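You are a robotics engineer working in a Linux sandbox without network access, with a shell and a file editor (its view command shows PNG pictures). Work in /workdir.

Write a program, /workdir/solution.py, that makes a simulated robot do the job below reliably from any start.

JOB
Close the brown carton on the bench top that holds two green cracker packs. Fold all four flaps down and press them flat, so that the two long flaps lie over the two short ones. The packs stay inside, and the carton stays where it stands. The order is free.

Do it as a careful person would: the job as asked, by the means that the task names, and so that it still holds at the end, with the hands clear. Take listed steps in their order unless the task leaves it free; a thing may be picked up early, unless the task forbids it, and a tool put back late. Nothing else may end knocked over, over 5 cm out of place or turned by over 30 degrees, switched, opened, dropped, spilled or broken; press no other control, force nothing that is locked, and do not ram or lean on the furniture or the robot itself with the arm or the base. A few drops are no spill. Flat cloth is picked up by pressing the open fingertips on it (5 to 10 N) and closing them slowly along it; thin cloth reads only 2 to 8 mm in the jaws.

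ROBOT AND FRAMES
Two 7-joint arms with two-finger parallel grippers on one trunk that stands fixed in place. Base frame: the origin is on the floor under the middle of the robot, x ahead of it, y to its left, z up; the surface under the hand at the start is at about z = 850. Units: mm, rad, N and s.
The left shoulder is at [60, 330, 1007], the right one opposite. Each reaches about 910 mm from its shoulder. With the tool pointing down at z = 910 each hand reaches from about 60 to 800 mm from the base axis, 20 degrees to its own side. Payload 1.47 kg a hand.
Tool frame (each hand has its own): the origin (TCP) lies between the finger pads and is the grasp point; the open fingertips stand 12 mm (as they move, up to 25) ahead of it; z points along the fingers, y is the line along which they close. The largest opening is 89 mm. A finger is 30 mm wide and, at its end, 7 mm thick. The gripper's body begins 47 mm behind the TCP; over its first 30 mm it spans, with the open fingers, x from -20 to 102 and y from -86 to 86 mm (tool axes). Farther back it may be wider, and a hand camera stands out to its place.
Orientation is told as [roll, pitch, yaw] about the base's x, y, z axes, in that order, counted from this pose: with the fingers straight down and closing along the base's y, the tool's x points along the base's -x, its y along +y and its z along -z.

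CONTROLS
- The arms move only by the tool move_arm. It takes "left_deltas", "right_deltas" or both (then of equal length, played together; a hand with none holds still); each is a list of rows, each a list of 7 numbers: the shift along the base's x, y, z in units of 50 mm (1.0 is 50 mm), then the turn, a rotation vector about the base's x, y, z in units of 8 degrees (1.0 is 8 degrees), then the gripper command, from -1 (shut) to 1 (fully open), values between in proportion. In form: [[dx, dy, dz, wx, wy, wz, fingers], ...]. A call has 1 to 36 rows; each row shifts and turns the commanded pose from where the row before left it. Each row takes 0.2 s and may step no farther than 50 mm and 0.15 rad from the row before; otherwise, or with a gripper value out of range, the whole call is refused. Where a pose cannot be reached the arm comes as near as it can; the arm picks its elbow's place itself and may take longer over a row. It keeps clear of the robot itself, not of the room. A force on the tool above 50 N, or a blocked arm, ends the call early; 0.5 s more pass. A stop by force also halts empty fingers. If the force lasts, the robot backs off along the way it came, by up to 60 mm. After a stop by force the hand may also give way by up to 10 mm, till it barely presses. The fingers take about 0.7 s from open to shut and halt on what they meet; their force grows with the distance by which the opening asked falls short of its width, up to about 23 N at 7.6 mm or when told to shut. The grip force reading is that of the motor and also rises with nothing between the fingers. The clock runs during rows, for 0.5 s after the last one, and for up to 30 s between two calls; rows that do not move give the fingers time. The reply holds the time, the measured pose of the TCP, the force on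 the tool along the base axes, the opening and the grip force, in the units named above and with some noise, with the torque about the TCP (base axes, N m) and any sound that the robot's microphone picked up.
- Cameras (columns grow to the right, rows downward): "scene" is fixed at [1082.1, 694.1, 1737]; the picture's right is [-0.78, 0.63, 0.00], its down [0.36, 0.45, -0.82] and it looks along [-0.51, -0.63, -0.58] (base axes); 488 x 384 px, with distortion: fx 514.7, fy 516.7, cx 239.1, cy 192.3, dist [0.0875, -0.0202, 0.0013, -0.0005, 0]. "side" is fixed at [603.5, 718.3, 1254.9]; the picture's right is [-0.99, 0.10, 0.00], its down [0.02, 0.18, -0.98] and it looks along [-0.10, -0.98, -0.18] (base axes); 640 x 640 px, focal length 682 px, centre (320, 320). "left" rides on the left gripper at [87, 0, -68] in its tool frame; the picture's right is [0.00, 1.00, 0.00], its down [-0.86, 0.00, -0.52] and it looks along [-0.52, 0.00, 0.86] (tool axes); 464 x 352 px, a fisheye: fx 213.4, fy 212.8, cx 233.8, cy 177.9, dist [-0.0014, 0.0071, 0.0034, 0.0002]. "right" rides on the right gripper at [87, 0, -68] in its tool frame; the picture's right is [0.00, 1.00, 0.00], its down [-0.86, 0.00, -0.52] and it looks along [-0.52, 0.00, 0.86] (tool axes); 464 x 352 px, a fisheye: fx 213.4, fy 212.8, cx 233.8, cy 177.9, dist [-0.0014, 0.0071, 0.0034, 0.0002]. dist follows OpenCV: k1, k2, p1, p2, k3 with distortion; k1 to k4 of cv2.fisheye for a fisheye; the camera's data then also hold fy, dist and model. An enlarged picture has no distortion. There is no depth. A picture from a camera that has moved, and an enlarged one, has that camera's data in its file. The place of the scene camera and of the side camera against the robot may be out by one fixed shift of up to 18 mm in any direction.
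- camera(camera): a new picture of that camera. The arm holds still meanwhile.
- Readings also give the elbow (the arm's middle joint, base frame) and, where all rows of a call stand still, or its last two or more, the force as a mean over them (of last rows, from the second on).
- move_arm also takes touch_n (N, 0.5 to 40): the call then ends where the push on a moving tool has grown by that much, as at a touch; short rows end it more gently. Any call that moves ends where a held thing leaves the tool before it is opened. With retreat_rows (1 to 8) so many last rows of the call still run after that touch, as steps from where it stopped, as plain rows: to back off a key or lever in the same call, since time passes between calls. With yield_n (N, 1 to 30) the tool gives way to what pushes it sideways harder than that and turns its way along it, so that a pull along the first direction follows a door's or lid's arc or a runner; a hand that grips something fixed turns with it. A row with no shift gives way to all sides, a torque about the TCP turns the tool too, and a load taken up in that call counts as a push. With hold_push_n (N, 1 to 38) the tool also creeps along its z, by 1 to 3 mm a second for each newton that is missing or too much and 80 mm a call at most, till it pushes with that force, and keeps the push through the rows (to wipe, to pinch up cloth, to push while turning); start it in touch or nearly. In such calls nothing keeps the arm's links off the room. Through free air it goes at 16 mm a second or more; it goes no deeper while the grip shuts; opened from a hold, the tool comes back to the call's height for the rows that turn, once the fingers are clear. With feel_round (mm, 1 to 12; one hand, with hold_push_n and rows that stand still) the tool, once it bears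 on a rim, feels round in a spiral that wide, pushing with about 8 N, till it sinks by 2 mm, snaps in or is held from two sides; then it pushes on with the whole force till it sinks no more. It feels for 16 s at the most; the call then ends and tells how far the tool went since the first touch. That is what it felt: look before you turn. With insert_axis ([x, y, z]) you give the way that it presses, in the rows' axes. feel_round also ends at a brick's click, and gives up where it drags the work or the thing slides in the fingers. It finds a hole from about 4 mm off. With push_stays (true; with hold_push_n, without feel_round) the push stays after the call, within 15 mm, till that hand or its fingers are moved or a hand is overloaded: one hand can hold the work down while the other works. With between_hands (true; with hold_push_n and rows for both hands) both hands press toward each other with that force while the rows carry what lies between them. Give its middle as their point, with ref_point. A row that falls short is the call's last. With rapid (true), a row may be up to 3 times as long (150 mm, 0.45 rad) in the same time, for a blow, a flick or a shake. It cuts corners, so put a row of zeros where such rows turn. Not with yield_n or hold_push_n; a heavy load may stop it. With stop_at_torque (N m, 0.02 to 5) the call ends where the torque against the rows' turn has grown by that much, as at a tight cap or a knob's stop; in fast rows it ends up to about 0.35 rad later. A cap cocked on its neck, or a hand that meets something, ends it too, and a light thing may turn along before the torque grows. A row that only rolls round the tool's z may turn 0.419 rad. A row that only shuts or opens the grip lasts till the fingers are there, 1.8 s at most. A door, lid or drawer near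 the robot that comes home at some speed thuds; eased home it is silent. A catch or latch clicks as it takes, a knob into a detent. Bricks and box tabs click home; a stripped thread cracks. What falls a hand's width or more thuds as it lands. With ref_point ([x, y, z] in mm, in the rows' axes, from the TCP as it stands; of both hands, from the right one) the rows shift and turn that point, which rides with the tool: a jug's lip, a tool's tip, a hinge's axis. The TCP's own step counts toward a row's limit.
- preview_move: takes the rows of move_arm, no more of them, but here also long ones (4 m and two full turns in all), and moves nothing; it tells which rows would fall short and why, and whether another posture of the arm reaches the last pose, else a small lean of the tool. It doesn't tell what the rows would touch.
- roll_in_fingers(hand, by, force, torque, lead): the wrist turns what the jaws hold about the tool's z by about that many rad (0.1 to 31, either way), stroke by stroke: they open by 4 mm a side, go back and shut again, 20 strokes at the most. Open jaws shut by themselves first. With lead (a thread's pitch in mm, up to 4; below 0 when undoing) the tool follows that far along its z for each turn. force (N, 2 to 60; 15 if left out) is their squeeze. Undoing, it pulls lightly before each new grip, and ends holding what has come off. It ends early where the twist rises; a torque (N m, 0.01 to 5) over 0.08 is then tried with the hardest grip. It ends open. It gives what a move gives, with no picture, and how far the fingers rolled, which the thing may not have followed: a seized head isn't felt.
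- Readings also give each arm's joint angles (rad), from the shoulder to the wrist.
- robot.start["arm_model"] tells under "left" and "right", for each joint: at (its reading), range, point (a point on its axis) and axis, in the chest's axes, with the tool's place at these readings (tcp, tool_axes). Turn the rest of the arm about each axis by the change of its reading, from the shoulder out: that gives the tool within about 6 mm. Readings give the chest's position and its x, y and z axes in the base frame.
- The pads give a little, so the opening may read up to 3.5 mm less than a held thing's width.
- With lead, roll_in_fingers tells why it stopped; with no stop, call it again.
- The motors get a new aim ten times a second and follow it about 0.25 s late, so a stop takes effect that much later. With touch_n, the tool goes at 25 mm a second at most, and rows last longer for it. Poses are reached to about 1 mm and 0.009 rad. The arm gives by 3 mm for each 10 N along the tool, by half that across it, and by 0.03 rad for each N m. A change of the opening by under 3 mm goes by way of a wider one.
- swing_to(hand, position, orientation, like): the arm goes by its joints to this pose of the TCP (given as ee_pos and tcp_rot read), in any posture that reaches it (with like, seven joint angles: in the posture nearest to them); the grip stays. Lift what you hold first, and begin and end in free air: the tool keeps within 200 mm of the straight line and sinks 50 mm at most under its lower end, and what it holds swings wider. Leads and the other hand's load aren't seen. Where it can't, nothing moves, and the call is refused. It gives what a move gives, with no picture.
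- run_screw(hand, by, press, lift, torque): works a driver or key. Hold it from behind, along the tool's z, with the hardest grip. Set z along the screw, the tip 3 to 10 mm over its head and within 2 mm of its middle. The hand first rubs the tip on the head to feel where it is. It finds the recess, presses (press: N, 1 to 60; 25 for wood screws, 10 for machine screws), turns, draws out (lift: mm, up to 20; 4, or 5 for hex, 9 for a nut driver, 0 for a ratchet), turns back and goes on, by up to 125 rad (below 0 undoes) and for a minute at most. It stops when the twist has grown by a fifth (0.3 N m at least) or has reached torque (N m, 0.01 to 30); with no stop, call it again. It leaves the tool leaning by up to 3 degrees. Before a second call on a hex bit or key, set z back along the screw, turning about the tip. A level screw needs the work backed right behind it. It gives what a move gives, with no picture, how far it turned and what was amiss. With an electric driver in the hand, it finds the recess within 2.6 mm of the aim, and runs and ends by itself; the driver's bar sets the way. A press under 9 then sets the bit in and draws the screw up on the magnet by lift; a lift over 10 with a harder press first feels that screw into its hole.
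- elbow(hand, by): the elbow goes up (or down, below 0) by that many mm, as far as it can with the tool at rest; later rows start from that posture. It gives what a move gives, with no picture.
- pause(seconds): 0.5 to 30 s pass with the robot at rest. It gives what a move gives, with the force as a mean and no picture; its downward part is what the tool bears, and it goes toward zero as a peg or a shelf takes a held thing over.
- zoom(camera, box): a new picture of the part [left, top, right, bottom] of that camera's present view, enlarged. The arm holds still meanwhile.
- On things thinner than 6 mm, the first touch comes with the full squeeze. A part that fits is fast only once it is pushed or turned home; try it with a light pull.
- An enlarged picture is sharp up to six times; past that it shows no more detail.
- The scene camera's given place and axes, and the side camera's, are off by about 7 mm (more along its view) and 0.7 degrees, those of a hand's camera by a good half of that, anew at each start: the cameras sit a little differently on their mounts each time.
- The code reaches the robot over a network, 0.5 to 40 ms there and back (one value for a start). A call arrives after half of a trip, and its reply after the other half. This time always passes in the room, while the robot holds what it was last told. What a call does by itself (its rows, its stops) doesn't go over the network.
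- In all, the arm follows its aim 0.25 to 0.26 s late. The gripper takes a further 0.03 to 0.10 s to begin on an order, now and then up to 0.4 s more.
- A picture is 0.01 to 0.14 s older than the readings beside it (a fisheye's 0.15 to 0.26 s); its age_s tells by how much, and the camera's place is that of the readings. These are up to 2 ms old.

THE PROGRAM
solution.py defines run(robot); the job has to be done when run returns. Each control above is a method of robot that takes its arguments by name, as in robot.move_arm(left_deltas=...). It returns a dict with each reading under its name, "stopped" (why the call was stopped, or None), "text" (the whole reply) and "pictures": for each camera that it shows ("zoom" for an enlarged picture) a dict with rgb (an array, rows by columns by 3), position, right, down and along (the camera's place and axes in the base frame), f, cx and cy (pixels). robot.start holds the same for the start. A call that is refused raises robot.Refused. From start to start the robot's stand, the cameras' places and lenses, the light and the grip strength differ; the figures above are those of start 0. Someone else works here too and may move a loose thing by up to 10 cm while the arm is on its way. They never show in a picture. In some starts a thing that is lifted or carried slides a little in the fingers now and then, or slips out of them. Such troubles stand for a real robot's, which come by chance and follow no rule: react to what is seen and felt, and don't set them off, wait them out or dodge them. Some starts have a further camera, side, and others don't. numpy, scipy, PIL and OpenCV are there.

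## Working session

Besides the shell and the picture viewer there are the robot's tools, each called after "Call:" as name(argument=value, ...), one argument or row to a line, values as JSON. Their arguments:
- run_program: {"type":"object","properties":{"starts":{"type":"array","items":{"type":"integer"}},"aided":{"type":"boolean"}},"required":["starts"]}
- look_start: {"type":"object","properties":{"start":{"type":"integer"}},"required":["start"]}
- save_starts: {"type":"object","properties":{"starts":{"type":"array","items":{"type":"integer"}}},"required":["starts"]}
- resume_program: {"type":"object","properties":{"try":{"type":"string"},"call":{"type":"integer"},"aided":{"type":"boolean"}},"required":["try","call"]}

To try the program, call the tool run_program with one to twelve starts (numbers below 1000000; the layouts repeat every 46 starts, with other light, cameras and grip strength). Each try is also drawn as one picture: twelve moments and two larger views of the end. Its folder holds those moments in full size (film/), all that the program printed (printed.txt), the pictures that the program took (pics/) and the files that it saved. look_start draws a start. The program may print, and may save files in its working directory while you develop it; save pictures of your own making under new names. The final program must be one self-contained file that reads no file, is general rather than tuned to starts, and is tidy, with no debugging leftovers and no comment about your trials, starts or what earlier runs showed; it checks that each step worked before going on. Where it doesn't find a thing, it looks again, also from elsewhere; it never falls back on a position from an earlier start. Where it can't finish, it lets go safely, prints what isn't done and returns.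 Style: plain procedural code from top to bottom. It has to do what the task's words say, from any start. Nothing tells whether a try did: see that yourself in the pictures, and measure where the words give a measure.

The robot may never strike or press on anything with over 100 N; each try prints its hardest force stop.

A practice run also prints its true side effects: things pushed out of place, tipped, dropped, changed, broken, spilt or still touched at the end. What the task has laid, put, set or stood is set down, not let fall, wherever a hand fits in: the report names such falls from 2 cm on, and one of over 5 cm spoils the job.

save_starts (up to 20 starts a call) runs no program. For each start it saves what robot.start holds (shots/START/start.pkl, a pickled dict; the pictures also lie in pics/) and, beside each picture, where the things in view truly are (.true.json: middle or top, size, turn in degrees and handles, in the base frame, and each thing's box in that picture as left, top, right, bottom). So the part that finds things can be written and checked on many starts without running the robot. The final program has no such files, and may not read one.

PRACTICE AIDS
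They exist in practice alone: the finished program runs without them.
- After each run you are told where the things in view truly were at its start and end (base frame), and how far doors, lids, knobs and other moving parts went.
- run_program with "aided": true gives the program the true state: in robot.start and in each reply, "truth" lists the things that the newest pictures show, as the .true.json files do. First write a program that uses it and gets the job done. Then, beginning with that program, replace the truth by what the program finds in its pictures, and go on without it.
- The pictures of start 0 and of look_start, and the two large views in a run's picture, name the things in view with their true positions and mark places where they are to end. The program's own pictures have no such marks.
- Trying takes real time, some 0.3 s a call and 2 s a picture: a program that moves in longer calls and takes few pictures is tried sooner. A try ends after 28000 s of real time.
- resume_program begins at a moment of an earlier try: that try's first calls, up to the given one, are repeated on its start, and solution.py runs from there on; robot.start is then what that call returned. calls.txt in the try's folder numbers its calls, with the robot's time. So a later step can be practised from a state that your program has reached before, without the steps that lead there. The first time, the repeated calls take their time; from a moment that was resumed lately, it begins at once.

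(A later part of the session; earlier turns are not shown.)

Call:
run_program(
  starts=[999331,815309,3,7,11,16],
  aided=true,
)

```text
start 999331: the program ran to its end; ended at 174 s after 108 calls; force stops 0; side effects: none; picture: runs/023_start999331/film.png
truly, at the start (base frame, mm): spare carton left flap middle [769.0, 76.0, 983.0], turned to 7.0 degrees (shut -90.0, open 60.0); spare carton right flap middle [530.0, -162.0, 983.0], turned to 5.0 degrees (shut -90.0, open 60.0); spare carton front flap middle [538.0, 67.0, 977.0], turned to 35.2 degrees (shut -90.0, open 60.0); spare carton back flap middle [738.0, -133.0, 988.0], turned to 4.0 degrees (shut -90.0, open 60.0); cracker pack middle [601.0, -92.0, 881.0], turned -45.0 degrees
truly, at the end (base frame, mm): spare carton left flap middle [721.0, 27.0, 922.0], turned to -90.0 degrees (shut -90.0, open 60.0); spare carton right flap middle [578.0, -115.0, 922.0], turned to -90.0 degrees (shut -90.0, open 60.0); spare carton front flap middle [606.0, 0.0, 927.0], turned to -90.0 degrees (shut -90.0, open 60.0); spare carton back flap middle [693.0, -87.0, 927.0], turned to -90.0 degrees (shut -90.0, open 60.0); cookie pack middle [394.0, -581.0, 1092.0], turned -138.0 degrees; crisp bag middle [393.0, -627.0, 1351.0], turned -120.0 degrees
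truly, parts that move: spare carton left flap turns from -90 (shut) to 60 (open) degrees: 7 at the start, -90 to 7 on the way, -90 at the end; spare carton right flap turns from -90 (shut) to 60 (open) degrees: 5 at the start, -90 to 5 on the way, -90 at the end; spare carton front flap turns from -90 (shut) to 60 (open) degrees: 35.2 at the start, -90 to 35.6 on the way, -90 at the end; spare carton back flap turns from -90 (shut) to 60 (open) degrees: 4 at the start, -90 to 4.1 on the way, -90 at the end
The carton is closed, with the long flaps flat over the short ones.

start 815309: the program ran to its end; ended at 181 s after 108 calls; force stops 0; side effects: none; picture: runs/023_start815309/film.png
truly, at the start (base frame, mm): spare carton left flap middle [733.0, 111.0, 983.0], turned to 7.0 degrees (shut -90.0, open 60.0); spare carton right flap middle [495.0, -127.0, 983.0], turned to 5.0 degrees (shut -90.0, open 60.0); spare carton front flap middle [502.0, 102.0, 977.0], turned to 35.2 degrees (shut -90.0, open 60.0); spare carton back flap middle [703.0, -98.0, 988.0], turned to 4.0 degrees (shut -90.0, open 60.0); cookie pack middle [358.0, -546.0, 1092.0], turned -138.0 degrees; cracker pack middle [566.0, -56.0, 881.0], turned -45.0 degrees; cookie pack middle [402.0, -590.0, 1092.0], turned -134.0 degrees
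truly, at the end (base frame, mm): spare carton left flap middle [686.0, 63.0, 922.0], turned to -90.0 degrees (shut -90.0, open 60.0); spare carton right flap middle [543.0, -80.0, 922.0], turned to -90.0 degrees (shut -90.0, open 60.0); spare carton front flap middle [571.0, 35.0, 927.0], turned to -90.0 degrees (shut -90.0, open 60.0); spare carton back flap middle [658.0, -52.0, 927.0], turned to -90.0 degrees (shut -90.0, open 60.0); cookie pack middle [358.0, -546.0, 1092.0], turned -138.0 degrees; crisp bag middle [357.0, -592.0, 1351.0], turned -120.0 degrees; cookie pack middle [402.0, -590.0, 1092.0], turned -134.0 degrees
truly, parts that move: spare carton left flap turns from -90 (shut) to 60 (open) degrees: 7 at the start, -90 to 7 on the way, -90 at the end; spare carton right flap turns from -90 (shut) to 60 (open) degrees: 5 at the start, -90 to 5 on the way, -90 at the end; spare carton front flap turns from -90 (shut) to 60 (open) degrees: 35.2 at the start, -90 to 35.6 on the way, -90 at the end; spare carton back flap turns from -90 (shut) to 60 (open) degrees: 4 at the start, -90 to 4.1 on the way, -90 at the end
The carton is closed, with the long flaps flat over the short ones.

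start 3: the program ran to its end; ended at 188 s after 108 calls; force stops 0; side effects: none; picture: runs/023_start3/film.png
truly, at the start (base frame, mm): spare carton left flap middle [769.0, 76.0, 983.0], turned to 7.0 degrees (shut -90.0, open 60.0); spare carton right flap middle [530.0, -162.0, 983.0], turned to 5.0 degrees (shut -90.0, open 60.0); spare carton front flap middle [538.0, 67.0, 977.0], turned to 35.2 degrees (shut -90.0, open 60.0); spare carton back flap middle [738.0, -133.0, 988.0], turned to 4.0 degrees (shut -90.0, open 60.0); cookie pack middle [394.0, -581.0, 1092.0], turned -138.0 degrees; cracker pack middle [601.0, -92.0, 881.0], turned -45.0 degrees
truly, at the end (base frame, mm): spare carton left flap middle [721.0, 28.0, 922.0], turned to -90.0 degrees (shut -90.0, open 60.0); spare carton right flap middle [578.0, -115.0, 922.0], turned to -90.0 degrees (shut -90.0, open 60.0); spare carton front flap middle [606.0, 0.0, 927.0], turned to -90.0 degrees (shut -90.0, open 60.0); spare carton back flap middle [693.0, -87.0, 927.0], turned to -90.0 degrees (shut -90.0, open 60.0); cookie pack middle [394.0, -581.0, 1092.0], turned -138.0 degrees; crisp bag middle [393.0, -627.0, 1351.0], turned -120.0 degrees
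truly, parts that move: spare carton left flap turns from -90 (shut) to 60 (open) degrees: 7 at the start, -90 to 7 on the way, -90 at the end; spare carton right flap turns from -90 (shut) to 60 (open) degrees: 5 at the start, -90 to 5 on the way, -90 at the end; spare carton front flap turns from -90 (shut) to 60 (open) degrees: 35.2 at the start, -90 to 35.6 on the way, -90 at the end; spare carton back flap turns from -90 (shut) to 60 (open) degrees: 4 at the start, -90 to 4.1 on the way, -90 at the end
The carton is closed, with the long flaps flat over the short ones.

start 7: the program ran to its end; ended at 188 s after 109 calls; force stops 0; side effects: none; picture: runs/023_start7/film.png
truly, at the start (base frame, mm): spare carton left flap middle [769.0, 146.0, 983.0], turned to 7.0 degrees (shut -90.0, open 60.0); spare carton right flap middle [530.0, -92.0, 983.0], turned to 5.0 degrees (shut -90.0, open 60.0); spare carton front flap middle [538.0, 137.0, 977.0], turned to 35.2 degrees (shut -90.0, open 60.0); spare carton back flap middle [738.0, -63.0, 988.0], turned to 4.0 degrees (shut -90.0, open 60.0); cookie pack middle [393.0, -510.0, 1092.0], turned -138.0 degrees; crisp bag middle [392.0, -556.0, 1351.0], turned -120.0 degrees
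truly, at the end (base frame, mm): spare carton left flap middle [721.0, 98.0, 922.0], turned to -90.0 degrees (shut -90.0, open 60.0); spare carton right flap middle [578.0, -45.0, 922.0], turned to -90.0 degrees (shut -90.0, open 60.0); spare carton front flap middle [606.0, 70.0, 927.0], turned to -90.0 degrees (shut -90.0, open 60.0); spare carton back flap middle [693.0, -17.0, 927.0], turned to -90.0 degrees (shut -90.0, open 60.0); cookie pack middle [393.0, -510.0, 1092.0], turned -138.0 degrees; crisp bag middle [392.0, -556.0, 1351.0], turned -120.0 degrees; cookie pack middle [437.0, -555.0, 1092.0], turned -134.0 degrees
truly, parts that move: spare carton left flap turns from -90 (shut) to 60 (open) degrees: 7 at the start, -90 to 7 on the way, -90 at the end; spare carton right flap turns from -90 (shut) to 60 (open) degrees: 5 at the start, -90 to 5 on the way, -90 at the end; spare carton front flap turns from -90 (shut) to 60 (open) degrees: 35.2 at the start, -90 to 35.6 on the way, -90 at the end; spare carton back flap turns from -90 (shut) to 60 (open) degrees: 4 at the start, -90 to 4.1 on the way, -90 at the end
The carton is closed, with the long flaps flat over the short ones.

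start 11: the program ran to its end; ended at 189 s after 108 calls; force stops 0; side effects: none; picture: runs/023_start11/film.png
truly, at the start (base frame, mm): spare carton left flap middle [733.0, 111.0, 983.0], turned to 7.0 degrees (shut -90.0, open 60.0); spare carton right flap middle [495.0, -127.0, 983.0], turned to 5.0 degrees (shut -90.0, open 60.0); spare carton front flap middle [502.0, 102.0, 977.0], turned to 35.2 degrees (shut -90.0, open 60.0); spare carton back flap middle [703.0, -98.0, 988.0], turned to 4.0 degrees (shut -90.0, open 60.0); cookie pack middle [358.0, -546.0, 1092.0], turned -138.0 degrees; crisp bag middle [357.0, -592.0, 1351.0], turned -120.0 degrees
truly, at the end (base frame, mm): spare carton left flap middle [685.0, 63.0, 922.0], turned to -90.0 degrees (shut -90.0, open 60.0); spare carton right flap middle [542.0, -80.0, 922.0], turned to -90.0 degrees (shut -90.0, open 60.0); spare carton front flap middle [570.0, 35.0, 927.0], turned to -90.0 degrees (shut -90.0, open 60.0); spare carton back flap middle [657.0, -52.0, 927.0], turned to -90.0 degrees (shut -90.0, open 60.0); cookie pack middle [358.0, -546.0, 1092.0], turned -138.0 degrees; crisp bag middle [357.0, -592.0, 1351.0], turned -120.0 degrees; cookie pack middle [402.0, -590.0, 1092.0], turned -134.0 degrees
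truly, parts that move: spare carton left flap turns from -90 (shut) to 60 (open) degrees: 7 at the start, -90 to 7 on the way, -90 at the end; spare carton right flap turns from -90 (shut) to 60 (open) degrees: 5 at the start, -90 to 5 on the way, -90 at the end; spare carton front flap turns from -90 (shut) to 60 (open) degrees: 35.2 at the start, -90 to 35.6 on the way, -90 at the end; spare carton back flap turns from -90 (shut) to 60 (open) degrees: 4 at the start, -90 to 4.1 on the way, -90 at the end
The carton is closed, with the long flaps flat over the short ones.

start 16: the program ran to its end; ended at 183 s after 109 calls; force stops 0; side effects: none; picture: runs/023_start16/film.png
truly, at the start (base frame, mm): spare carton left flap middle [769.0, 146.0, 983.0], turned to 7.0 degrees (shut -90.0, open 60.0); spare carton right flap middle [530.0, -92.0, 983.0], turned to 5.0 degrees (shut -90.0, open 60.0); spare carton front flap middle [538.0, 138.0, 977.0], turned to 35.2 degrees (shut -90.0, open 60.0); spare carton back flap middle [738.0, -63.0, 988.0], turned to 4.0 degrees (shut -90.0, open 60.0); cookie pack middle [394.0, -510.0, 1092.0], turned -138.0 degrees; cracker pack middle [601.0, -21.0, 881.0], turned -45.0 degrees
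truly, at the end (base frame, mm): spare carton left flap middle [721.0, 98.0, 922.0], turned to -90.0 degrees (shut -90.0, open 60.0); spare carton right flap middle [578.0, -45.0, 922.0], turned to -90.0 degrees (shut -90.0, open 60.0); spare carton front flap middle [606.0, 70.0, 927.0], turned to -90.0 degrees (shut -90.0, open 60.0); spare carton back flap middle [693.0, -17.0, 927.0], turned to -90.0 degrees (shut -90.0, open 60.0); cookie pack middle [394.0, -510.0, 1092.0], turned -138.0 degrees; crisp bag middle [393.0, -556.0, 1351.0], turned -120.0 degrees; cookie pack middle [437.0, -555.0, 1092.0], turned -134.0 degrees
truly, parts that move: spare carton left flap turns from -90 (shut) to 60 (open) degrees: 7 at the start, -90 to 7 on the way, -90 at the end; spare carton right flap turns from -90 (shut) to 60 (open) degrees: 5 at the start, -90 to 5 on the way, -90 at the end; spare carton front flap turns from -90 (shut) to 60 (open) degrees: 35.2 at the start, -90 to 35.6 on the way, -90 at the end; spare carton back flap turns from -90 (shut) to 60 (open) degrees: 4 at the start, -90 to 4.1 on the way, -90 at the end
The carton is closed, with the long flaps flat over the short ones.
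```

```bash
cd /workdir && for d in runs/023_*; do echo $d; grep RECHECK $d/dbg.txt; done; cat dev/part_see.py dev/part_act.py > solution.py; cp solution.py dev/final_v2.py; python -m pyflakes solution.py 2>&1 | head; wc -l solution.py; awk 'length>120' solution.py | wc -l; grep -n -i -E "dbg|truth|open\(|pickle|debug" solution.py
```

```text
runs/023_start11
  RECHECK flap 1 fold 88.9 sd 1.9 4
  RECHECK flap 0 fold 90.0 sd 1.8 4
  RECHECK flap 2 fold 90.2 sd 2.4 4
  RECHECK flap 3 fold 95.7 sd 14.9 4
runs/023_start16
  RECHECK flap 1 fold 88.9 sd 1.8 4
  RECHECK flap 0 fold 90.1 sd 1.8 4
  RECHECK flap 2 fold 90.7 sd 2.5 4
  RECHECK flap 3 fold 92.8 sd 4.6 4
runs/023_start3
  RECHECK flap 1 fold 88.3 sd 2.1 4
  RECHECK flap 0 fold 89.7 sd 2.0 4
  RECHECK flap 2 fold 90.0 sd 2.3 4
  RECHECK flap 3 fold 92.8 sd 8.9 4
runs/023_start7
  RECHECK flap 1 fold 88.8 sd 1.8 4
  RECHECK flap 0 fold 89.8 sd 1.8 4
  RECHECK flap 2 fold 90.1 sd 2.2 4
  RECHECK flap 3 fold 92.9 sd 5.1 4
runs/023_start815309
  RECHECK flap 1 fold 88.8 sd 1.8 4
  RECHECK flap 0 fold 90.2 sd 1.8 4
  RECHECK flap 2 fold 90.1 sd 2.2 4
  RECHECK flap 3 fold 94.4 sd 13.3 4
runs/023_start999331
  RECHECK flap 1 fold 88.9 sd 2.2 4
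  RECHECK flap 0 fold 89.8 sd 2.0 4
  RECHECK flap 2 fold 90.4 sd 2.3 4
  RECHECK flap 3 fold 93.0 sd 5.3 4
python3.13: No module named pyflakes
593 solution.py
0
```

Call:
run_program(
  starts=[1234,8191,19937,44497,73501,110503,216091,355113,524287,662607,756839,859433],
)

```text
start 1234: the program ran to its end; ended at 173 s after 87 calls; force stops 0; side effects: none; picture: runs/024_start1234/film.png
truly, at the start (base frame, mm): spare carton left flap middle [733.0, 111.0, 983.0], turned to 7.0 degrees (shut -90.0, open 60.0); spare carton right flap middle [495.0, -127.0, 983.0], turned to 5.0 degrees (shut -90.0, open 60.0); spare carton front flap middle [502.0, 102.0, 977.0], turned to 35.2 degrees (shut -90.0, open 60.0); spare carton back flap middle [703.0, -98.0, 988.0], turned to 4.0 degrees (shut -90.0, open 60.0)
truly, at the end (base frame, mm): spare carton left flap middle [685.0, 63.0, 922.0], turned to -90.0 degrees (shut -90.0, open 60.0); spare carton right flap middle [543.0, -80.0, 922.0], turned to -90.0 degrees (shut -90.0, open 60.0); spare carton front flap middle [571.0, 35.0, 927.0], turned to -90.0 degrees (shut -90.0, open 60.0); spare carton back flap middle [658.0, -52.0, 927.0], turned to -90.0 degrees (shut -90.0, open 60.0); cookie pack middle [358.0, -546.0, 1092.0], turned -138.0 degrees; crisp bag middle [357.0, -592.0, 1351.0], turned -120.0 degrees; cookie pack middle [402.0, -590.0, 1092.0], turned -134.0 degrees
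truly, parts that move: spare carton left flap turns from -90 (shut) to 60 (open) degrees: 7 at the start, -90 to 7 on the way, -90 at the end; spare carton right flap turns from -90 (shut) to 60 (open) degrees: 5 at the start, -90 to 5 on the way, -90 at the end; spare carton front flap turns from -90 (shut) to 60 (open) degrees: 35.2 at the start, -90 to 35.6 on the way, -90 at the end; spare carton back flap turns from -90 (shut) to 60 (open) degrees: 4 at the start, -90 to 4.1 on the way, -90 at the end
The carton is closed, with the long flaps flat over the short ones.

start 8191: the program ran to its end; ended at 172 s after 87 calls; force stops 0; side effects: none; picture: runs/024_start8191/film.png
truly, at the start (base frame, mm): spare carton left flap middle [769.0, 76.0, 983.0], turned to 7.0 degrees (shut -90.0, open 60.0); spare carton right flap middle [530.0, -162.0, 983.0], turned to 5.0 degrees (shut -90.0, open 60.0); spare carton front flap middle [538.0, 67.0, 977.0], turned to 35.2 degrees (shut -90.0, open 60.0); spare carton back flap middle [738.0, -133.0, 988.0], turned to 4.0 degrees (shut -90.0, open 60.0); cookie pack middle [394.0, -581.0, 1092.0], turned -138.0 degrees; cracker pack middle [601.0, -92.0, 881.0], turned -45.0 degrees
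truly, at the end (base frame, mm): spare carton left flap middle [721.0, 27.0, 922.0], turned to -90.0 degrees (shut -90.0, open 60.0); spare carton right flap middle [578.0, -115.0, 922.0], turned to -90.0 degrees (shut -90.0, open 60.0); spare carton front flap middle [606.0, 0.0, 927.0], turned to -90.0 degrees (shut -90.0, open 60.0); spare carton back flap middle [693.0, -87.0, 927.0], turned to -90.0 degrees (shut -90.0, open 60.0); cookie pack middle [394.0, -581.0, 1092.0], turned -138.0 degrees; crisp bag middle [393.0, -627.0, 1351.0], turned -120.0 degrees
truly, parts that move: spare carton left flap turns from -90 (shut) to 60 (open) degrees: 7 at the start, -90 to 7 on the way, -90 at the end; spare carton right flap turns from -90 (shut) to 60 (open) degrees: 5 at the start, -90 to 5 on the way, -90 at the end; spare carton front flap turns from -90 (shut) to 60 (open) degrees: 35.2 at the start, -90 to 35.6 on the way, -90 at the end; spare carton back flap turns from -90 (shut) to 60 (open) degrees: 4 at the start, -90 to 4.1 on the way, -90 at the end
The carton is closed, with the long flaps flat over the short ones.

start 19937: the program ran to its end; ended at 174 s after 87 calls; force stops 0; side effects: none; picture: runs/024_start19937/film.png
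truly, at the start (base frame, mm): spare carton left flap middle [769.0, 146.0, 983.0], turned to 7.0 degrees (shut -90.0, open 60.0); spare carton right flap middle [530.0, -92.0, 983.0], turned to 5.0 degrees (shut -90.0, open 60.0); spare carton front flap middle [538.0, 138.0, 977.0], turned to 35.2 degrees (shut -90.0, open 60.0); spare carton back flap middle [738.0, -63.0, 988.0], turned to 4.0 degrees (shut -90.0, open 60.0); cracker pack middle [601.0, -21.0, 881.0], turned -45.0 degrees; cookie pack middle [394.0, -510.0, 1092.0], turned -138.0 degrees; spare carton middle [649.0, 27.0, 886.0], turned -135.0 degrees
truly, at the end (base frame, mm): spare carton left flap middle [721.0, 98.0, 922.0], turned to -90.0 degrees (shut -90.0, open 60.0); spare carton right flap middle [578.0, -45.0, 922.0], turned to -90.0 degrees (shut -90.0, open 60.0); spare carton front flap middle [606.0, 70.0, 927.0], turned to -90.0 degrees (shut -90.0, open 60.0); spare carton back flap middle [693.0, -17.0, 927.0], turned to -90.0 degrees (shut -90.0, open 60.0); cookie pack middle [394.0, -510.0, 1092.0], turned -138.0 degrees; crisp bag middle [393.0, -556.0, 1351.0], turned -120.0 degrees; cookie pack middle [437.0, -555.0, 1092.0], turned -134.0 degrees
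truly, parts that move: spare carton left flap turns from -90 (shut) to 60 (open) degrees: 7 at the start, -90 to 7 on the way, -90 at the end; spare carton right flap turns from -90 (shut) to 60 (open) degrees: 5 at the start, -90 to 5 on the way, -90 at the end; spare carton front flap turns from -90 (shut) to 60 (open) degrees: 35.2 at the start, -90 to 35.6 on the way, -90 at the end; spare carton back flap turns from -90 (shut) to 60 (open) degrees: 4 at the start, -90 to 4.1 on the way, -90 at the end
The carton is closed, with the long flaps flat over the short ones.

start 44497: the program ran to its end; ended at 184 s after 92 calls; force stops 0; side effects: none; picture: runs/024_start44497/film.png
truly, at the start (base frame, mm): spare carton left flap middle [769.0, 76.0, 983.0], turned to 7.0 degrees (shut -90.0, open 60.0); spare carton right flap middle [530.0, -162.0, 983.0], turned to 5.0 degrees (shut -90.0, open 60.0); spare carton front flap middle [538.0, 67.0, 977.0], turned to 35.2 degrees (shut -90.0, open 60.0); spare carton back flap middle [738.0, -133.0, 988.0], turned to 4.0 degrees (shut -90.0, open 60.0); cracker pack middle [601.0, -92.0, 881.0], turned -45.0 degrees; cookie pack middle [394.0, -581.0, 1092.0], turned -138.0 degrees
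truly, at the end (base frame, mm): spare carton left flap middle [721.0, 27.0, 922.0], turned to -90.0 degrees (shut -90.0, open 60.0); spare carton right flap middle [578.0, -115.0, 922.0], turned to -90.0 degrees (shut -90.0, open 60.0); spare carton front flap middle [606.0, 0.0, 927.0], turned to -90.0 degrees (shut -90.0, open 60.0); spare carton back flap middle [693.0, -87.0, 927.0], turned to -90.0 degrees (shut -90.0, open 60.0); cookie pack middle [394.0, -581.0, 1092.0], turned -138.0 degrees; crisp bag middle [393.0, -627.0, 1351.0], turned -120.0 degrees
truly, parts that move: spare carton left flap turns from -90 (shut) to 60 (open) degrees: 7 at the start, -90 to 7 on the way, -90 at the end; spare carton right flap turns from -90 (shut) to 60 (open) degrees: 5 at the start, -90 to 5 on the way, -90 at the end; spare carton front flap turns from -90 (shut) to 60 (open) degrees: 35.2 at the start, -90 to 35.6 on the way, -90 at the end; spare carton back flap turns from -90 (shut) to 60 (open) degrees: 4 at the start, -90 to 4.1 on the way, -90 at the end
The carton is closed, with the long flaps flat over the short ones.

start 73501: the program ran to its end; ended at 174 s after 87 calls; force stops 0; side effects: none; picture: runs/024_start73501/film.png
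truly, at the start (base frame, mm): spare carton left flap middle [733.0, 111.0, 983.0], turned to 7.0 degrees (shut -90.0, open 60.0); spare carton right flap middle [495.0, -127.0, 983.0], turned to 5.0 degrees (shut -90.0, open 60.0); spare carton front flap middle [502.0, 102.0, 977.0], turned to 35.2 degrees (shut -90.0, open 60.0); spare carton back flap middle [703.0, -98.0, 988.0], turned to 4.0 degrees (shut -90.0, open 60.0); cookie pack middle [358.0, -546.0, 1092.0], turned -138.0 degrees; crisp bag middle [357.0, -592.0, 1351.0], turned -120.0 degrees; cracker pack middle [566.0, -56.0, 881.0], turned -45.0 degrees; cookie pack middle [402.0, -590.0, 1092.0], turned -134.0 degrees
truly, at the end (base frame, mm): spare carton left flap middle [685.0, 63.0, 922.0], turned to -90.0 degrees (shut -90.0, open 60.0); spare carton right flap middle [543.0, -80.0, 922.0], turned to -90.0 degrees (shut -90.0, open 60.0); spare carton front flap middle [570.0, 35.0, 927.0], turned to -90.0 degrees (shut -90.0, open 60.0); spare carton back flap middle [657.0, -52.0, 927.0], turned to -90.0 degrees (shut -90.0, open 60.0); cookie pack middle [358.0, -546.0, 1092.0], turned -138.0 degrees; crisp bag middle [357.0, -592.0, 1351.0], turned -120.0 degrees; cookie pack middle [402.0, -590.0, 1092.0], turned -134.0 degrees
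truly, parts that move: spare carton left flap turns from -90 (shut) to 60 (open) degrees: 7 at the start, -90 to 7 on the way, -90 at the end; spare carton right flap turns from -90 (shut) to 60 (open) degrees: 5 at the start, -90 to 5 on the way, -90 at the end; spare carton front flap turns from -90 (shut) to 60 (open) degrees: 35.2 at the start, -90 to 35.6 on the way, -90 at the end; spare carton back flap turns from -90 (shut) to 60 (open) degrees: 4 at the start, -90 to 4.1 on the way, -90 at the end
The carton is closed, with the long flaps flat over the short ones.

start 110503: the program ran to its end; ended at 166 s after 87 calls; force stops 0; side effects: none; picture: runs/024_start110503/film.png
truly, at the start (base frame, mm): spare carton left flap middle [733.0, 111.0, 983.0], turned to 7.0 degrees (shut -90.0, open 60.0); spare carton right flap middle [495.0, -127.0, 983.0], turned to 5.0 degrees (shut -90.0, open 60.0); spare carton front flap middle [502.0, 102.0, 977.0], turned to 35.2 degrees (shut -90.0, open 60.0); spare carton back flap middle [703.0, -98.0, 988.0], turned to 4.0 degrees (shut -90.0, open 60.0); cookie pack middle [358.0, -546.0, 1092.0], turned -138.0 degrees; crisp bag middle [357.0, -592.0, 1351.0], turned -120.0 degrees; cracker pack middle [566.0, -56.0, 881.0], turned -45.0 degrees; cookie pack middle [402.0, -590.0, 1092.0], turned -134.0 degrees
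truly, at the end (base frame, mm): spare carton left flap middle [685.0, 63.0, 922.0], turned to -90.0 degrees (shut -90.0, open 60.0); spare carton right flap middle [542.0, -80.0, 922.0], turned to -90.0 degrees (shut -90.0, open 60.0); spare carton front flap middle [570.0, 35.0, 927.0], turned to -90.0 degrees (shut -90.0, open 60.0); spare carton back flap middle [657.0, -52.0, 927.0], turned to -90.0 degrees (shut -90.0, open 60.0); cookie pack middle [358.0, -546.0, 1092.0], turned -138.0 degrees; crisp bag middle [357.0, -592.0, 1351.0], turned -120.0 degrees; cookie pack middle [402.0, -590.0, 1092.0], turned -134.0 degrees
truly, parts that move: spare carton left flap turns from -90 (shut) to 60 (open) degrees: 7 at the start, -90 to 7 on the way, -90 at the end; spare carton right flap turns from -90 (shut) to 60 (open) degrees: 5 at the start, -90 to 5 on the way, -90 at the end; spare carton front flap turns from -90 (shut) to 60 (open) degrees: 35.2 at the start, -90 to 35.6 on the way, -90 at the end; spare carton back flap turns from -90 (shut) to 60 (open) degrees: 4 at the start, -90 to 4.1 on the way, -90 at the end
The carton is closed, with the long flaps flat over the short ones.

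start 216091: the program ran to its end; ended at 176 s after 88 calls; force stops 0; side effects: none; picture: runs/024_start216091/film.png
truly, at the start (base frame, mm): spare carton left flap middle [733.0, 111.0, 983.0], turned to 7.0 degrees (shut -90.0, open 60.0); spare carton right flap middle [495.0, -127.0, 983.0], turned to 5.0 degrees (shut -90.0, open 60.0); spare carton front flap middle [502.0, 102.0, 977.0], turned to 35.2 degrees (shut -90.0, open 60.0); spare carton back flap middle [703.0, -98.0, 988.0], turned to 4.0 degrees (shut -90.0, open 60.0); cookie pack middle [358.0, -546.0, 1092.0], turned -138.0 degrees; cracker pack middle [566.0, -56.0, 881.0], turned -45.0 degrees; crisp bag middle [357.0, -592.0, 1351.0], turned -120.0 degrees
truly, at the end (base frame, mm): spare carton left flap middle [685.0, 63.0, 922.0], turned to -90.0 degrees (shut -90.0, open 60.0); spare carton right flap middle [542.0, -80.0, 922.0], turned to -90.0 degrees (shut -90.0, open 60.0); spare carton front flap middle [570.0, 35.0, 927.0], turned to -90.0 degrees (shut -90.0, open 60.0); spare carton back flap middle [657.0, -52.0, 927.0], turned to -90.0 degrees (shut -90.0, open 60.0); cookie pack middle [358.0, -546.0, 1092.0], turned -138.0 degrees; crisp bag middle [357.0, -592.0, 1351.0], turned -120.0 degrees; cookie pack middle [402.0, -590.0, 1092.0], turned -134.0 degrees
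truly, parts that move: spare carton left flap turns from -90 (shut) to 60 (open) degrees: 7 at the start, -90 to 7 on the way, -90 at the end; spare carton right flap turns from -90 (shut) to 60 (open) degrees: 5 at the start, -90 to 5 on the way, -90 at the end; spare carton front flap turns from -90 (shut) to 60 (open) degrees: 35.2 at the start, -90 to 35.6 on the way, -90 at the end; spare carton back flap turns from -90 (shut) to 60 (open) degrees: 4 at the start, -90 to 4.1 on the way, -90 at the end
The carton is closed, with the long flaps flat over the short ones.

start 355113: the program ran to its end; ended at 177 s after 88 calls; force stops 0; side effects: none; picture: runs/024_start355113/film.png
truly, at the start (base frame, mm): spare carton left flap middle [733.0, 111.0, 983.0], turned to 7.0 degrees (shut -90.0, open 60.0); spare carton right flap middle [495.0, -127.0, 983.0], turned to 5.0 degrees (shut -90.0, open 60.0); spare carton front flap middle [502.0, 102.0, 977.0], turned to 35.2 degrees (shut -90.0, open 60.0); spare carton back flap middle [703.0, -98.0, 988.0], turned to 4.0 degrees (shut -90.0, open 60.0); cookie pack middle [358.0, -546.0, 1092.0], turned -138.0 degrees; cracker pack middle [566.0, -56.0, 881.0], turned -45.0 degrees; cookie pack middle [402.0, -590.0, 1092.0], turned -134.0 degrees
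truly, at the end (base frame, mm): spare carton left flap middle [685.0, 63.0, 922.0], turned to -90.0 degrees (shut -90.0, open 60.0); spare carton right flap middle [543.0, -80.0, 922.0], turned to -90.0 degrees (shut -90.0, open 60.0); spare carton front flap middle [570.0, 35.0, 927.0], turned to -90.0 degrees (shut -90.0, open 60.0); spare carton back flap middle [657.0, -52.0, 927.0], turned to -90.0 degrees (shut -90.0, open 60.0); cookie pack middle [358.0, -546.0, 1092.0], turned -138.0 degrees; crisp bag middle [357.0, -592.0, 1351.0], turned -120.0 degrees; cookie pack middle [402.0, -590.0, 1092.0], turned -134.0 degrees
truly, parts that move: spare carton left flap turns from -90 (shut) to 60 (open) degrees: 7 at the start, -90 to 7 on the way, -90 at the end; spare carton right flap turns from -90 (shut) to 60 (open) degrees: 5 at the start, -90 to 5 on the way, -90 at the end; spare carton front flap turns from -90 (shut) to 60 (open) degrees: 35.2 at the start, -90 to 35.6 on the way, -90 at the end; spare carton back flap turns from -90 (shut) to 60 (open) degrees: 4 at the start, -90 to 4.1 on the way, -90 at the end
The carton is closed, with the long flaps flat over the short ones.

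start 524287: the program ran to its end; ended at 178 s after 87 calls; force stops 0; side effects: none; picture: runs/024_start524287/film.png
truly, at the start (base frame, mm): spare carton left flap middle [769.0, 146.0, 983.0], turned to 7.0 degrees (shut -90.0, open 60.0); spare carton right flap middle [530.0, -92.0, 983.0], turned to 5.0 degrees (shut -90.0, open 60.0); spare carton front flap middle [538.0, 138.0, 977.0], turned to 35.2 degrees (shut -90.0, open 60.0); spare carton back flap middle [738.0, -63.0, 988.0], turned to 4.0 degrees (shut -90.0, open 60.0); cookie pack middle [394.0, -510.0, 1092.0], turned -138.0 degrees
truly, at the end (base frame, mm): spare carton left flap middle [721.0, 98.0, 922.0], turned to -90.0 degrees (shut -90.0, open 60.0); spare carton right flap middle [578.0, -45.0, 922.0], turned to -90.0 degrees (shut -90.0, open 60.0); spare carton front flap middle [606.0, 70.0, 927.0], turned to -90.0 degrees (shut -90.0, open 60.0); spare carton back flap middle [693.0, -17.0, 927.0], turned to -90.0 degrees (shut -90.0, open 60.0); cookie pack middle [394.0, -510.0, 1092.0], turned -138.0 degrees; crisp bag middle [393.0, -556.0, 1351.0], turned -120.0 degrees; cookie pack middle [437.0, -555.0, 1092.0], turned -134.0 degrees
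truly, parts that move: spare carton left flap turns from -90 (shut) to 60 (open) degrees: 7 at the start, -90 to 7 on the way, -90 at the end; spare carton right flap turns from -90 (shut) to 60 (open) degrees: 5 at the start, -90 to 5 on the way, -90 at the end; spare carton front flap turns from -90 (shut) to 60 (open) degrees: 35.2 at the start, -90 to 35.6 on the way, -90 at the end; spare carton back flap turns from -90 (shut) to 60 (open) degrees: 4 at the start, -90 to 4.1 on the way, -90 at the end
The carton is closed, with the long flaps flat over the short ones.

start 662607: the program ran to its end; ended at 174 s after 87 calls; force stops 0; side effects: none; picture: runs/024_start662607/film.png
truly, at the start (base frame, mm): spare carton left flap middle [733.0, 111.0, 983.0], turned to 7.0 degrees (shut -90.0, open 60.0); spare carton right flap middle [495.0, -127.0, 983.0], turned to 5.0 degrees (shut -90.0, open 60.0); spare carton front flap middle [502.0, 102.0, 977.0], turned to 35.2 degrees (shut -90.0, open 60.0); spare carton back flap middle [703.0, -98.0, 988.0], turned to 4.0 degrees (shut -90.0, open 60.0)
truly, at the end (base frame, mm): spare carton left flap middle [686.0, 63.0, 922.0], turned to -90.0 degrees (shut -90.0, open 60.0); spare carton right flap middle [543.0, -80.0, 922.0], turned to -90.0 degrees (shut -90.0, open 60.0); spare carton front flap middle [571.0, 35.0, 927.0], turned to -90.0 degrees (shut -90.0, open 60.0); spare carton back flap middle [658.0, -52.0, 927.0], turned to -90.0 degrees (shut -90.0, open 60.0); cookie pack middle [358.0, -546.0, 1092.0], turned -138.0 degrees; crisp bag middle [357.0, -592.0, 1351.0], turned -120.0 degrees; cookie pack middle [402.0, -590.0, 1092.0], turned -134.0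 degrees
truly, parts that move: spare carton left flap turns from -90 (shut) to 60 (open) degrees: 7 at the start, -90 to 7 on the way, -90 at the end; spare carton right flap turns from -90 (shut) to 60 (open) degrees: 5 at the start, -90 to 5 on the way, -90 at the end; spare carton front flap turns from -90 (shut) to 60 (open) degrees: 35.2 at the start, -90 to 35.6 on the way, -90 at the end; spare carton back flap turns from -90 (shut) to 60 (open) degrees: 4 at the start, -90 to 4.1 on the way, -90 at the end
The carton is closed, with the long flaps flat over the short ones.

start 756839: the program ran to its end; ended at 169 s after 88 calls; force stops 0; side effects: none; picture: runs/024_start756839/film.png
truly, at the start (base frame, mm): spare carton left flap middle [769.0, 146.0, 983.0], turned to 7.0 degrees (shut -90.0, open 60.0); spare carton right flap middle [530.0, -92.0, 983.0], turned to 5.0 degrees (shut -90.0, open 60.0); spare carton front flap middle [538.0, 138.0, 977.0], turned to 35.2 degrees (shut -90.0, open 60.0); spare carton back flap middle [738.0, -63.0, 988.0], turned to 4.0 degrees (shut -90.0, open 60.0)
truly, at the end (base frame, mm): spare carton left flap middle [721.0, 98.0, 922.0], turned to -90.0 degrees (shut -90.0, open 60.0); spare carton right flap middle [578.0, -45.0, 922.0], turned to -90.0 degrees (shut -90.0, open 60.0); spare carton front flap middle [606.0, 70.0, 927.0], turned to -90.0 degrees (shut -90.0, open 60.0); spare carton back flap middle [693.0, -17.0, 927.0], turned to -90.0 degrees (shut -90.0, open 60.0); cookie pack middle [394.0, -510.0, 1092.0], turned -138.0 degrees; crisp bag middle [393.0, -556.0, 1351.0], turned -120.0 degrees; cookie pack middle [437.0, -555.0, 1092.0], turned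 -134.0 degrees
truly, parts that move: spare carton left flap turns from -90 (shut) to 60 (open) degrees: 7 at the start, -90 to 7 on the way, -90 at the end; spare carton right flap turns from -90 (shut) to 60 (open) degrees: 5 at the start, -90 to 5 on the way, -90 at the end; spare carton front flap turns from -90 (shut) to 60 (open) degrees: 35.2 at the start, -90 to 35.6 on the way, -90 at the end; spare carton back flap turns from -90 (shut) to 60 (open) degrees: 4 at the start, -90 to 4.1 on the way, -90 at the end
The carton is closed, with the long flaps flat over the short ones.

start 859433: the program ran to its end; ended at 167 s after 88 calls; force stops 0; side effects: none; picture: runs/024_start859433/film.png
truly, at the start (base frame, mm): spare carton left flap middle [769.0, 76.0, 983.0], turned to 7.0 degrees (shut -90.0, open 60.0); spare carton right flap middle [530.0, -162.0, 983.0], turned to 5.0 degrees (shut -90.0, open 60.0); spare carton front flap middle [538.0, 67.0, 977.0], turned to 35.2 degrees (shut -90.0, open 60.0); spare carton back flap middle [738.0, -133.0, 988.0], turned to 4.0 degrees (shut -90.0, open 60.0); cracker pack middle [601.0, -92.0, 881.0], turned -45.0 degrees; cookie pack middle [394.0, -581.0, 1092.0], turned -138.0 degrees
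truly, at the end (base frame, mm): spare carton left flap middle [721.0, 27.0, 922.0], turned to -90.0 degrees (shut -90.0, open 60.0); spare carton right flap middle [578.0, -115.0, 922.0], turned to -90.0 degrees (shut -90.0, open 60.0); spare carton front flap middle [606.0, 0.0, 927.0], turned to -90.0 degrees (shut -90.0, open 60.0); spare carton back flap middle [693.0, -87.0, 927.0], turned to -90.0 degrees (shut -90.0, open 60.0); cookie pack middle [394.0, -581.0, 1092.0], turned -138.0 degrees; crisp bag middle [393.0, -627.0, 1351.0], turned -120.0 degrees
truly, parts that move: spare carton left flap turns from -90 (shut) to 60 (open) degrees: 7 at the start, -90 to 7 on the way, -90 at the end; spare carton right flap turns from -90 (shut) to 60 (open) degrees: 5 at the start, -90 to 5 on the way, -90 at the end; spare carton front flap turns from -90 (shut) to 60 (open) degrees: 35.2 at the start, -90 to 35.6 on the way, -90 at the end; spare carton back flap turns from -90 (shut) to 60 (open) degrees: 4 at the start, -90 to 4.1 on the way, -90 at the end
The carton is closed, with the long flaps flat over the short ones.
```

```bash
cd /workdir && ls runs/024_start1234/film; python - <<'E'
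import cv2,glob,numpy as np
im=cv2.imread('runs/024_start44497/film.png'); print(im.shape)
T=[]
for d in sorted(glob.glob('runs/024_*')):
    f=sorted(glob.glob(d+'/pics/*_scene.png'))[-1]
    a=cv2.imread(f); a=cv2.resize(a,(488,384)); cv2.putText(a,d.split('_')[1],(5,20),0,0.6,(0,0,255),2); T.append(a)
cv2.imwrite('dev/ends_024.png',np.vstack([np.hstack(T[i:i+4]) for i in (0,4,8)]))
E
cut -c1-60 runs/024_start44497/calls.txt | tr '\n' ';' | cut -c1-2500
```

```text
00_0s.png
01_19s.png
02_30s.png
03_49s.png
04_60s.png
05_85s.png
06_97s.png
07_105s.png
08_124s.png
09_135s.png
10_159s.png
11_173s.png
(1000, 1280, 3)
1 10.2 s move_arm;2 11.5 s move_arm;3 12.5 s pause;4 12.5 s camera;5 12.6 s camera;6 12.7 s camera;7 12.7 s camera;8 19.4 s preview_move;9 21.3 s move_arm;10 22.4 s pause;11 22.4 s camera;12 22.4 s camera;13 22.5 s camera;14 30.1 s move_arm;15 31.1 s pause;16 31.1 s camera;17 31.1 s camera;18 31.2 s camera;19 43.8 s move_arm;20 46.3 s move_arm;21 48.6 s move_arm;22 49.6 s pause;23 49.6 s camera;24 49.7 s camera;25 49.7 s camera;26 57.6 s move_arm;27 58.6 s pause;28 58.6 s camera;29 58.7 s camera;30 58.8 s camera;31 58.8 s camera;32 67.3 s preview_move;33 71.0 s move_arm;34 72.0 s pause;35 72.0 s camera;36 72.0 s camera;37 72.1 s camera;38 80.0 s move_arm;39 81.0 s pause;40 81.0 s camera;41 81.0 s camera;42 81.1 s camera;43 93.1 s move_arm;44 95.6 s move_arm;45 97.9 s move_arm;46 98.9 s pause;47 98.9 s camera;48 99.0 s camera;49 99.0 s camera;50 104.7 s move_arm;51 104.7 s preview_move;52 107.9 s move_arm;53 109.0 s pause;54 109.0 s camera;55 109.0 s camera;56 109.1 s camera;57 117.4 s move_arm;58 118.4 s pause;59 118.4 s camera;60 118.5 s camera;61 118.5 s camera;62 130.9 s move_arm;63 133.4 s move_arm;64 135.6 s move_arm;65 136.6 s pause;66 136.6 s camera;67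 136.7 s camera;68 136.7 s camera;69 148.8 s preview_move;70 151.3 s move_arm;71 152.3 s pause;72 152.3 s camera;73 152.4 s camera;74 152.4 s camera;75 160.0 s move_arm;76 161.0 s pause;77 161.0 s camera;78 161.1 s camera;79 161.2 s camera;80 172.2 s move_arm;81 174.7 s move_arm;82 176.8 s move_arm;83 177.8 s pause;84 177.9 s camera;85 177.9 s camera;86 178.0 s camera;87 182.7 s move_arm;88 183.7 s pause;89 183.7 s camera;90 183.7 s camera;91 183.8 s camera;92 183.8 s camera;
```

View /workdir/dev/ends_024.png

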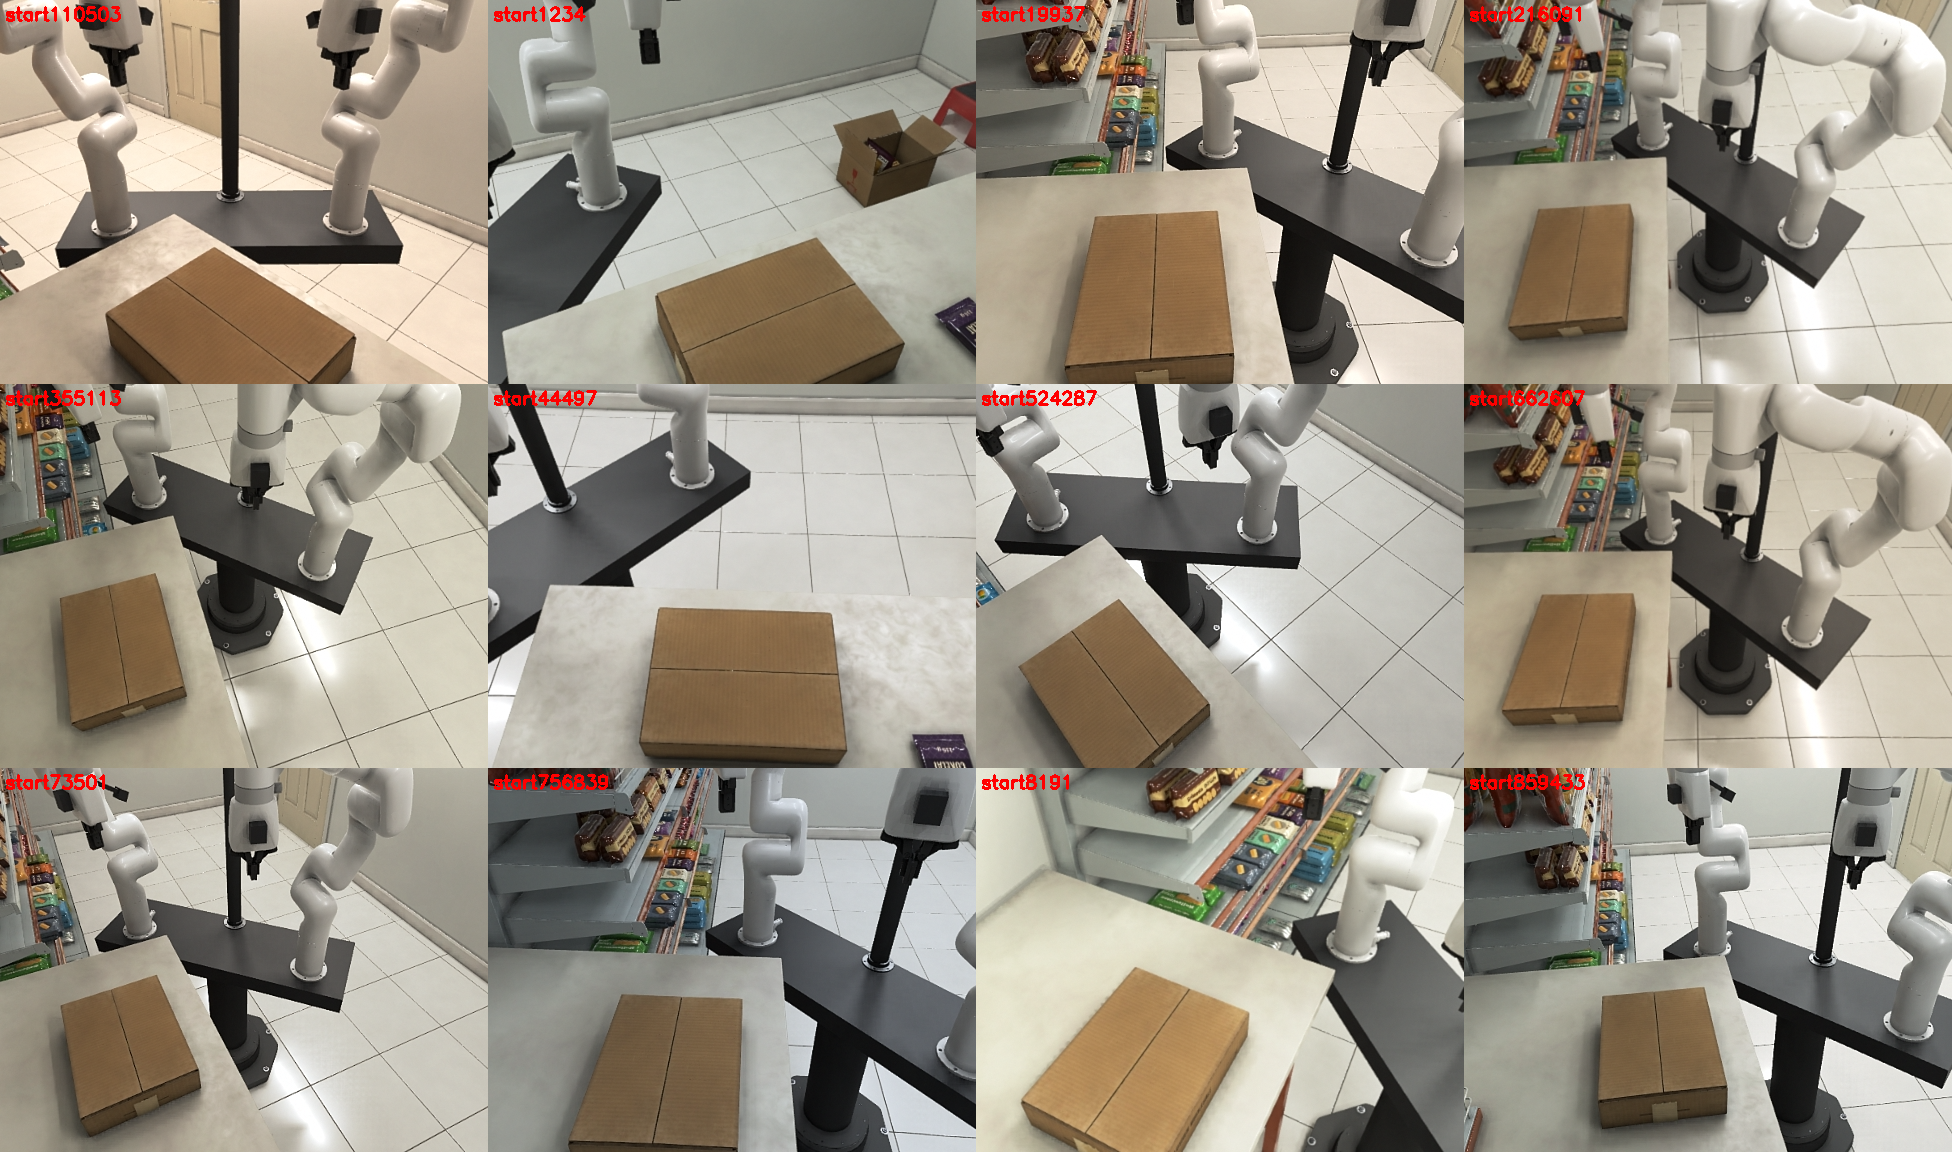

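View /workdir/runs/024_start44497/film.png

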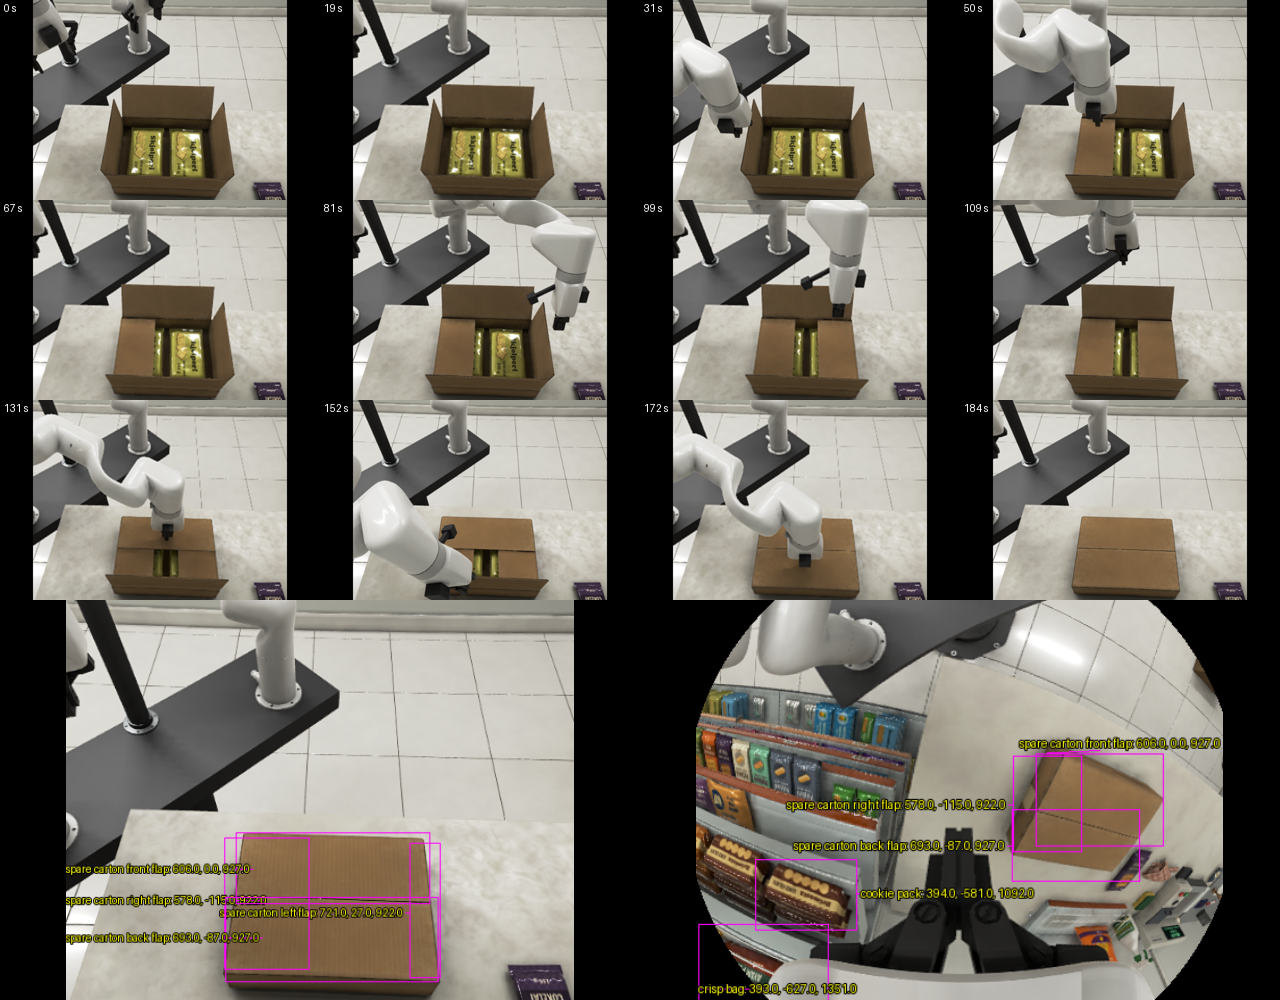

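```bash
cd /workdir && cmp solution.py dev/final_v2.py && cmp solution.py runs/024_start859433/solution.py && echo "solution.py is the tested file"; cat runs/024_*/printed.txt | sort | uniq -c
```

```text
solution.py is the tested file
     12 The carton is closed, with the long flaps flat over the short ones.
```

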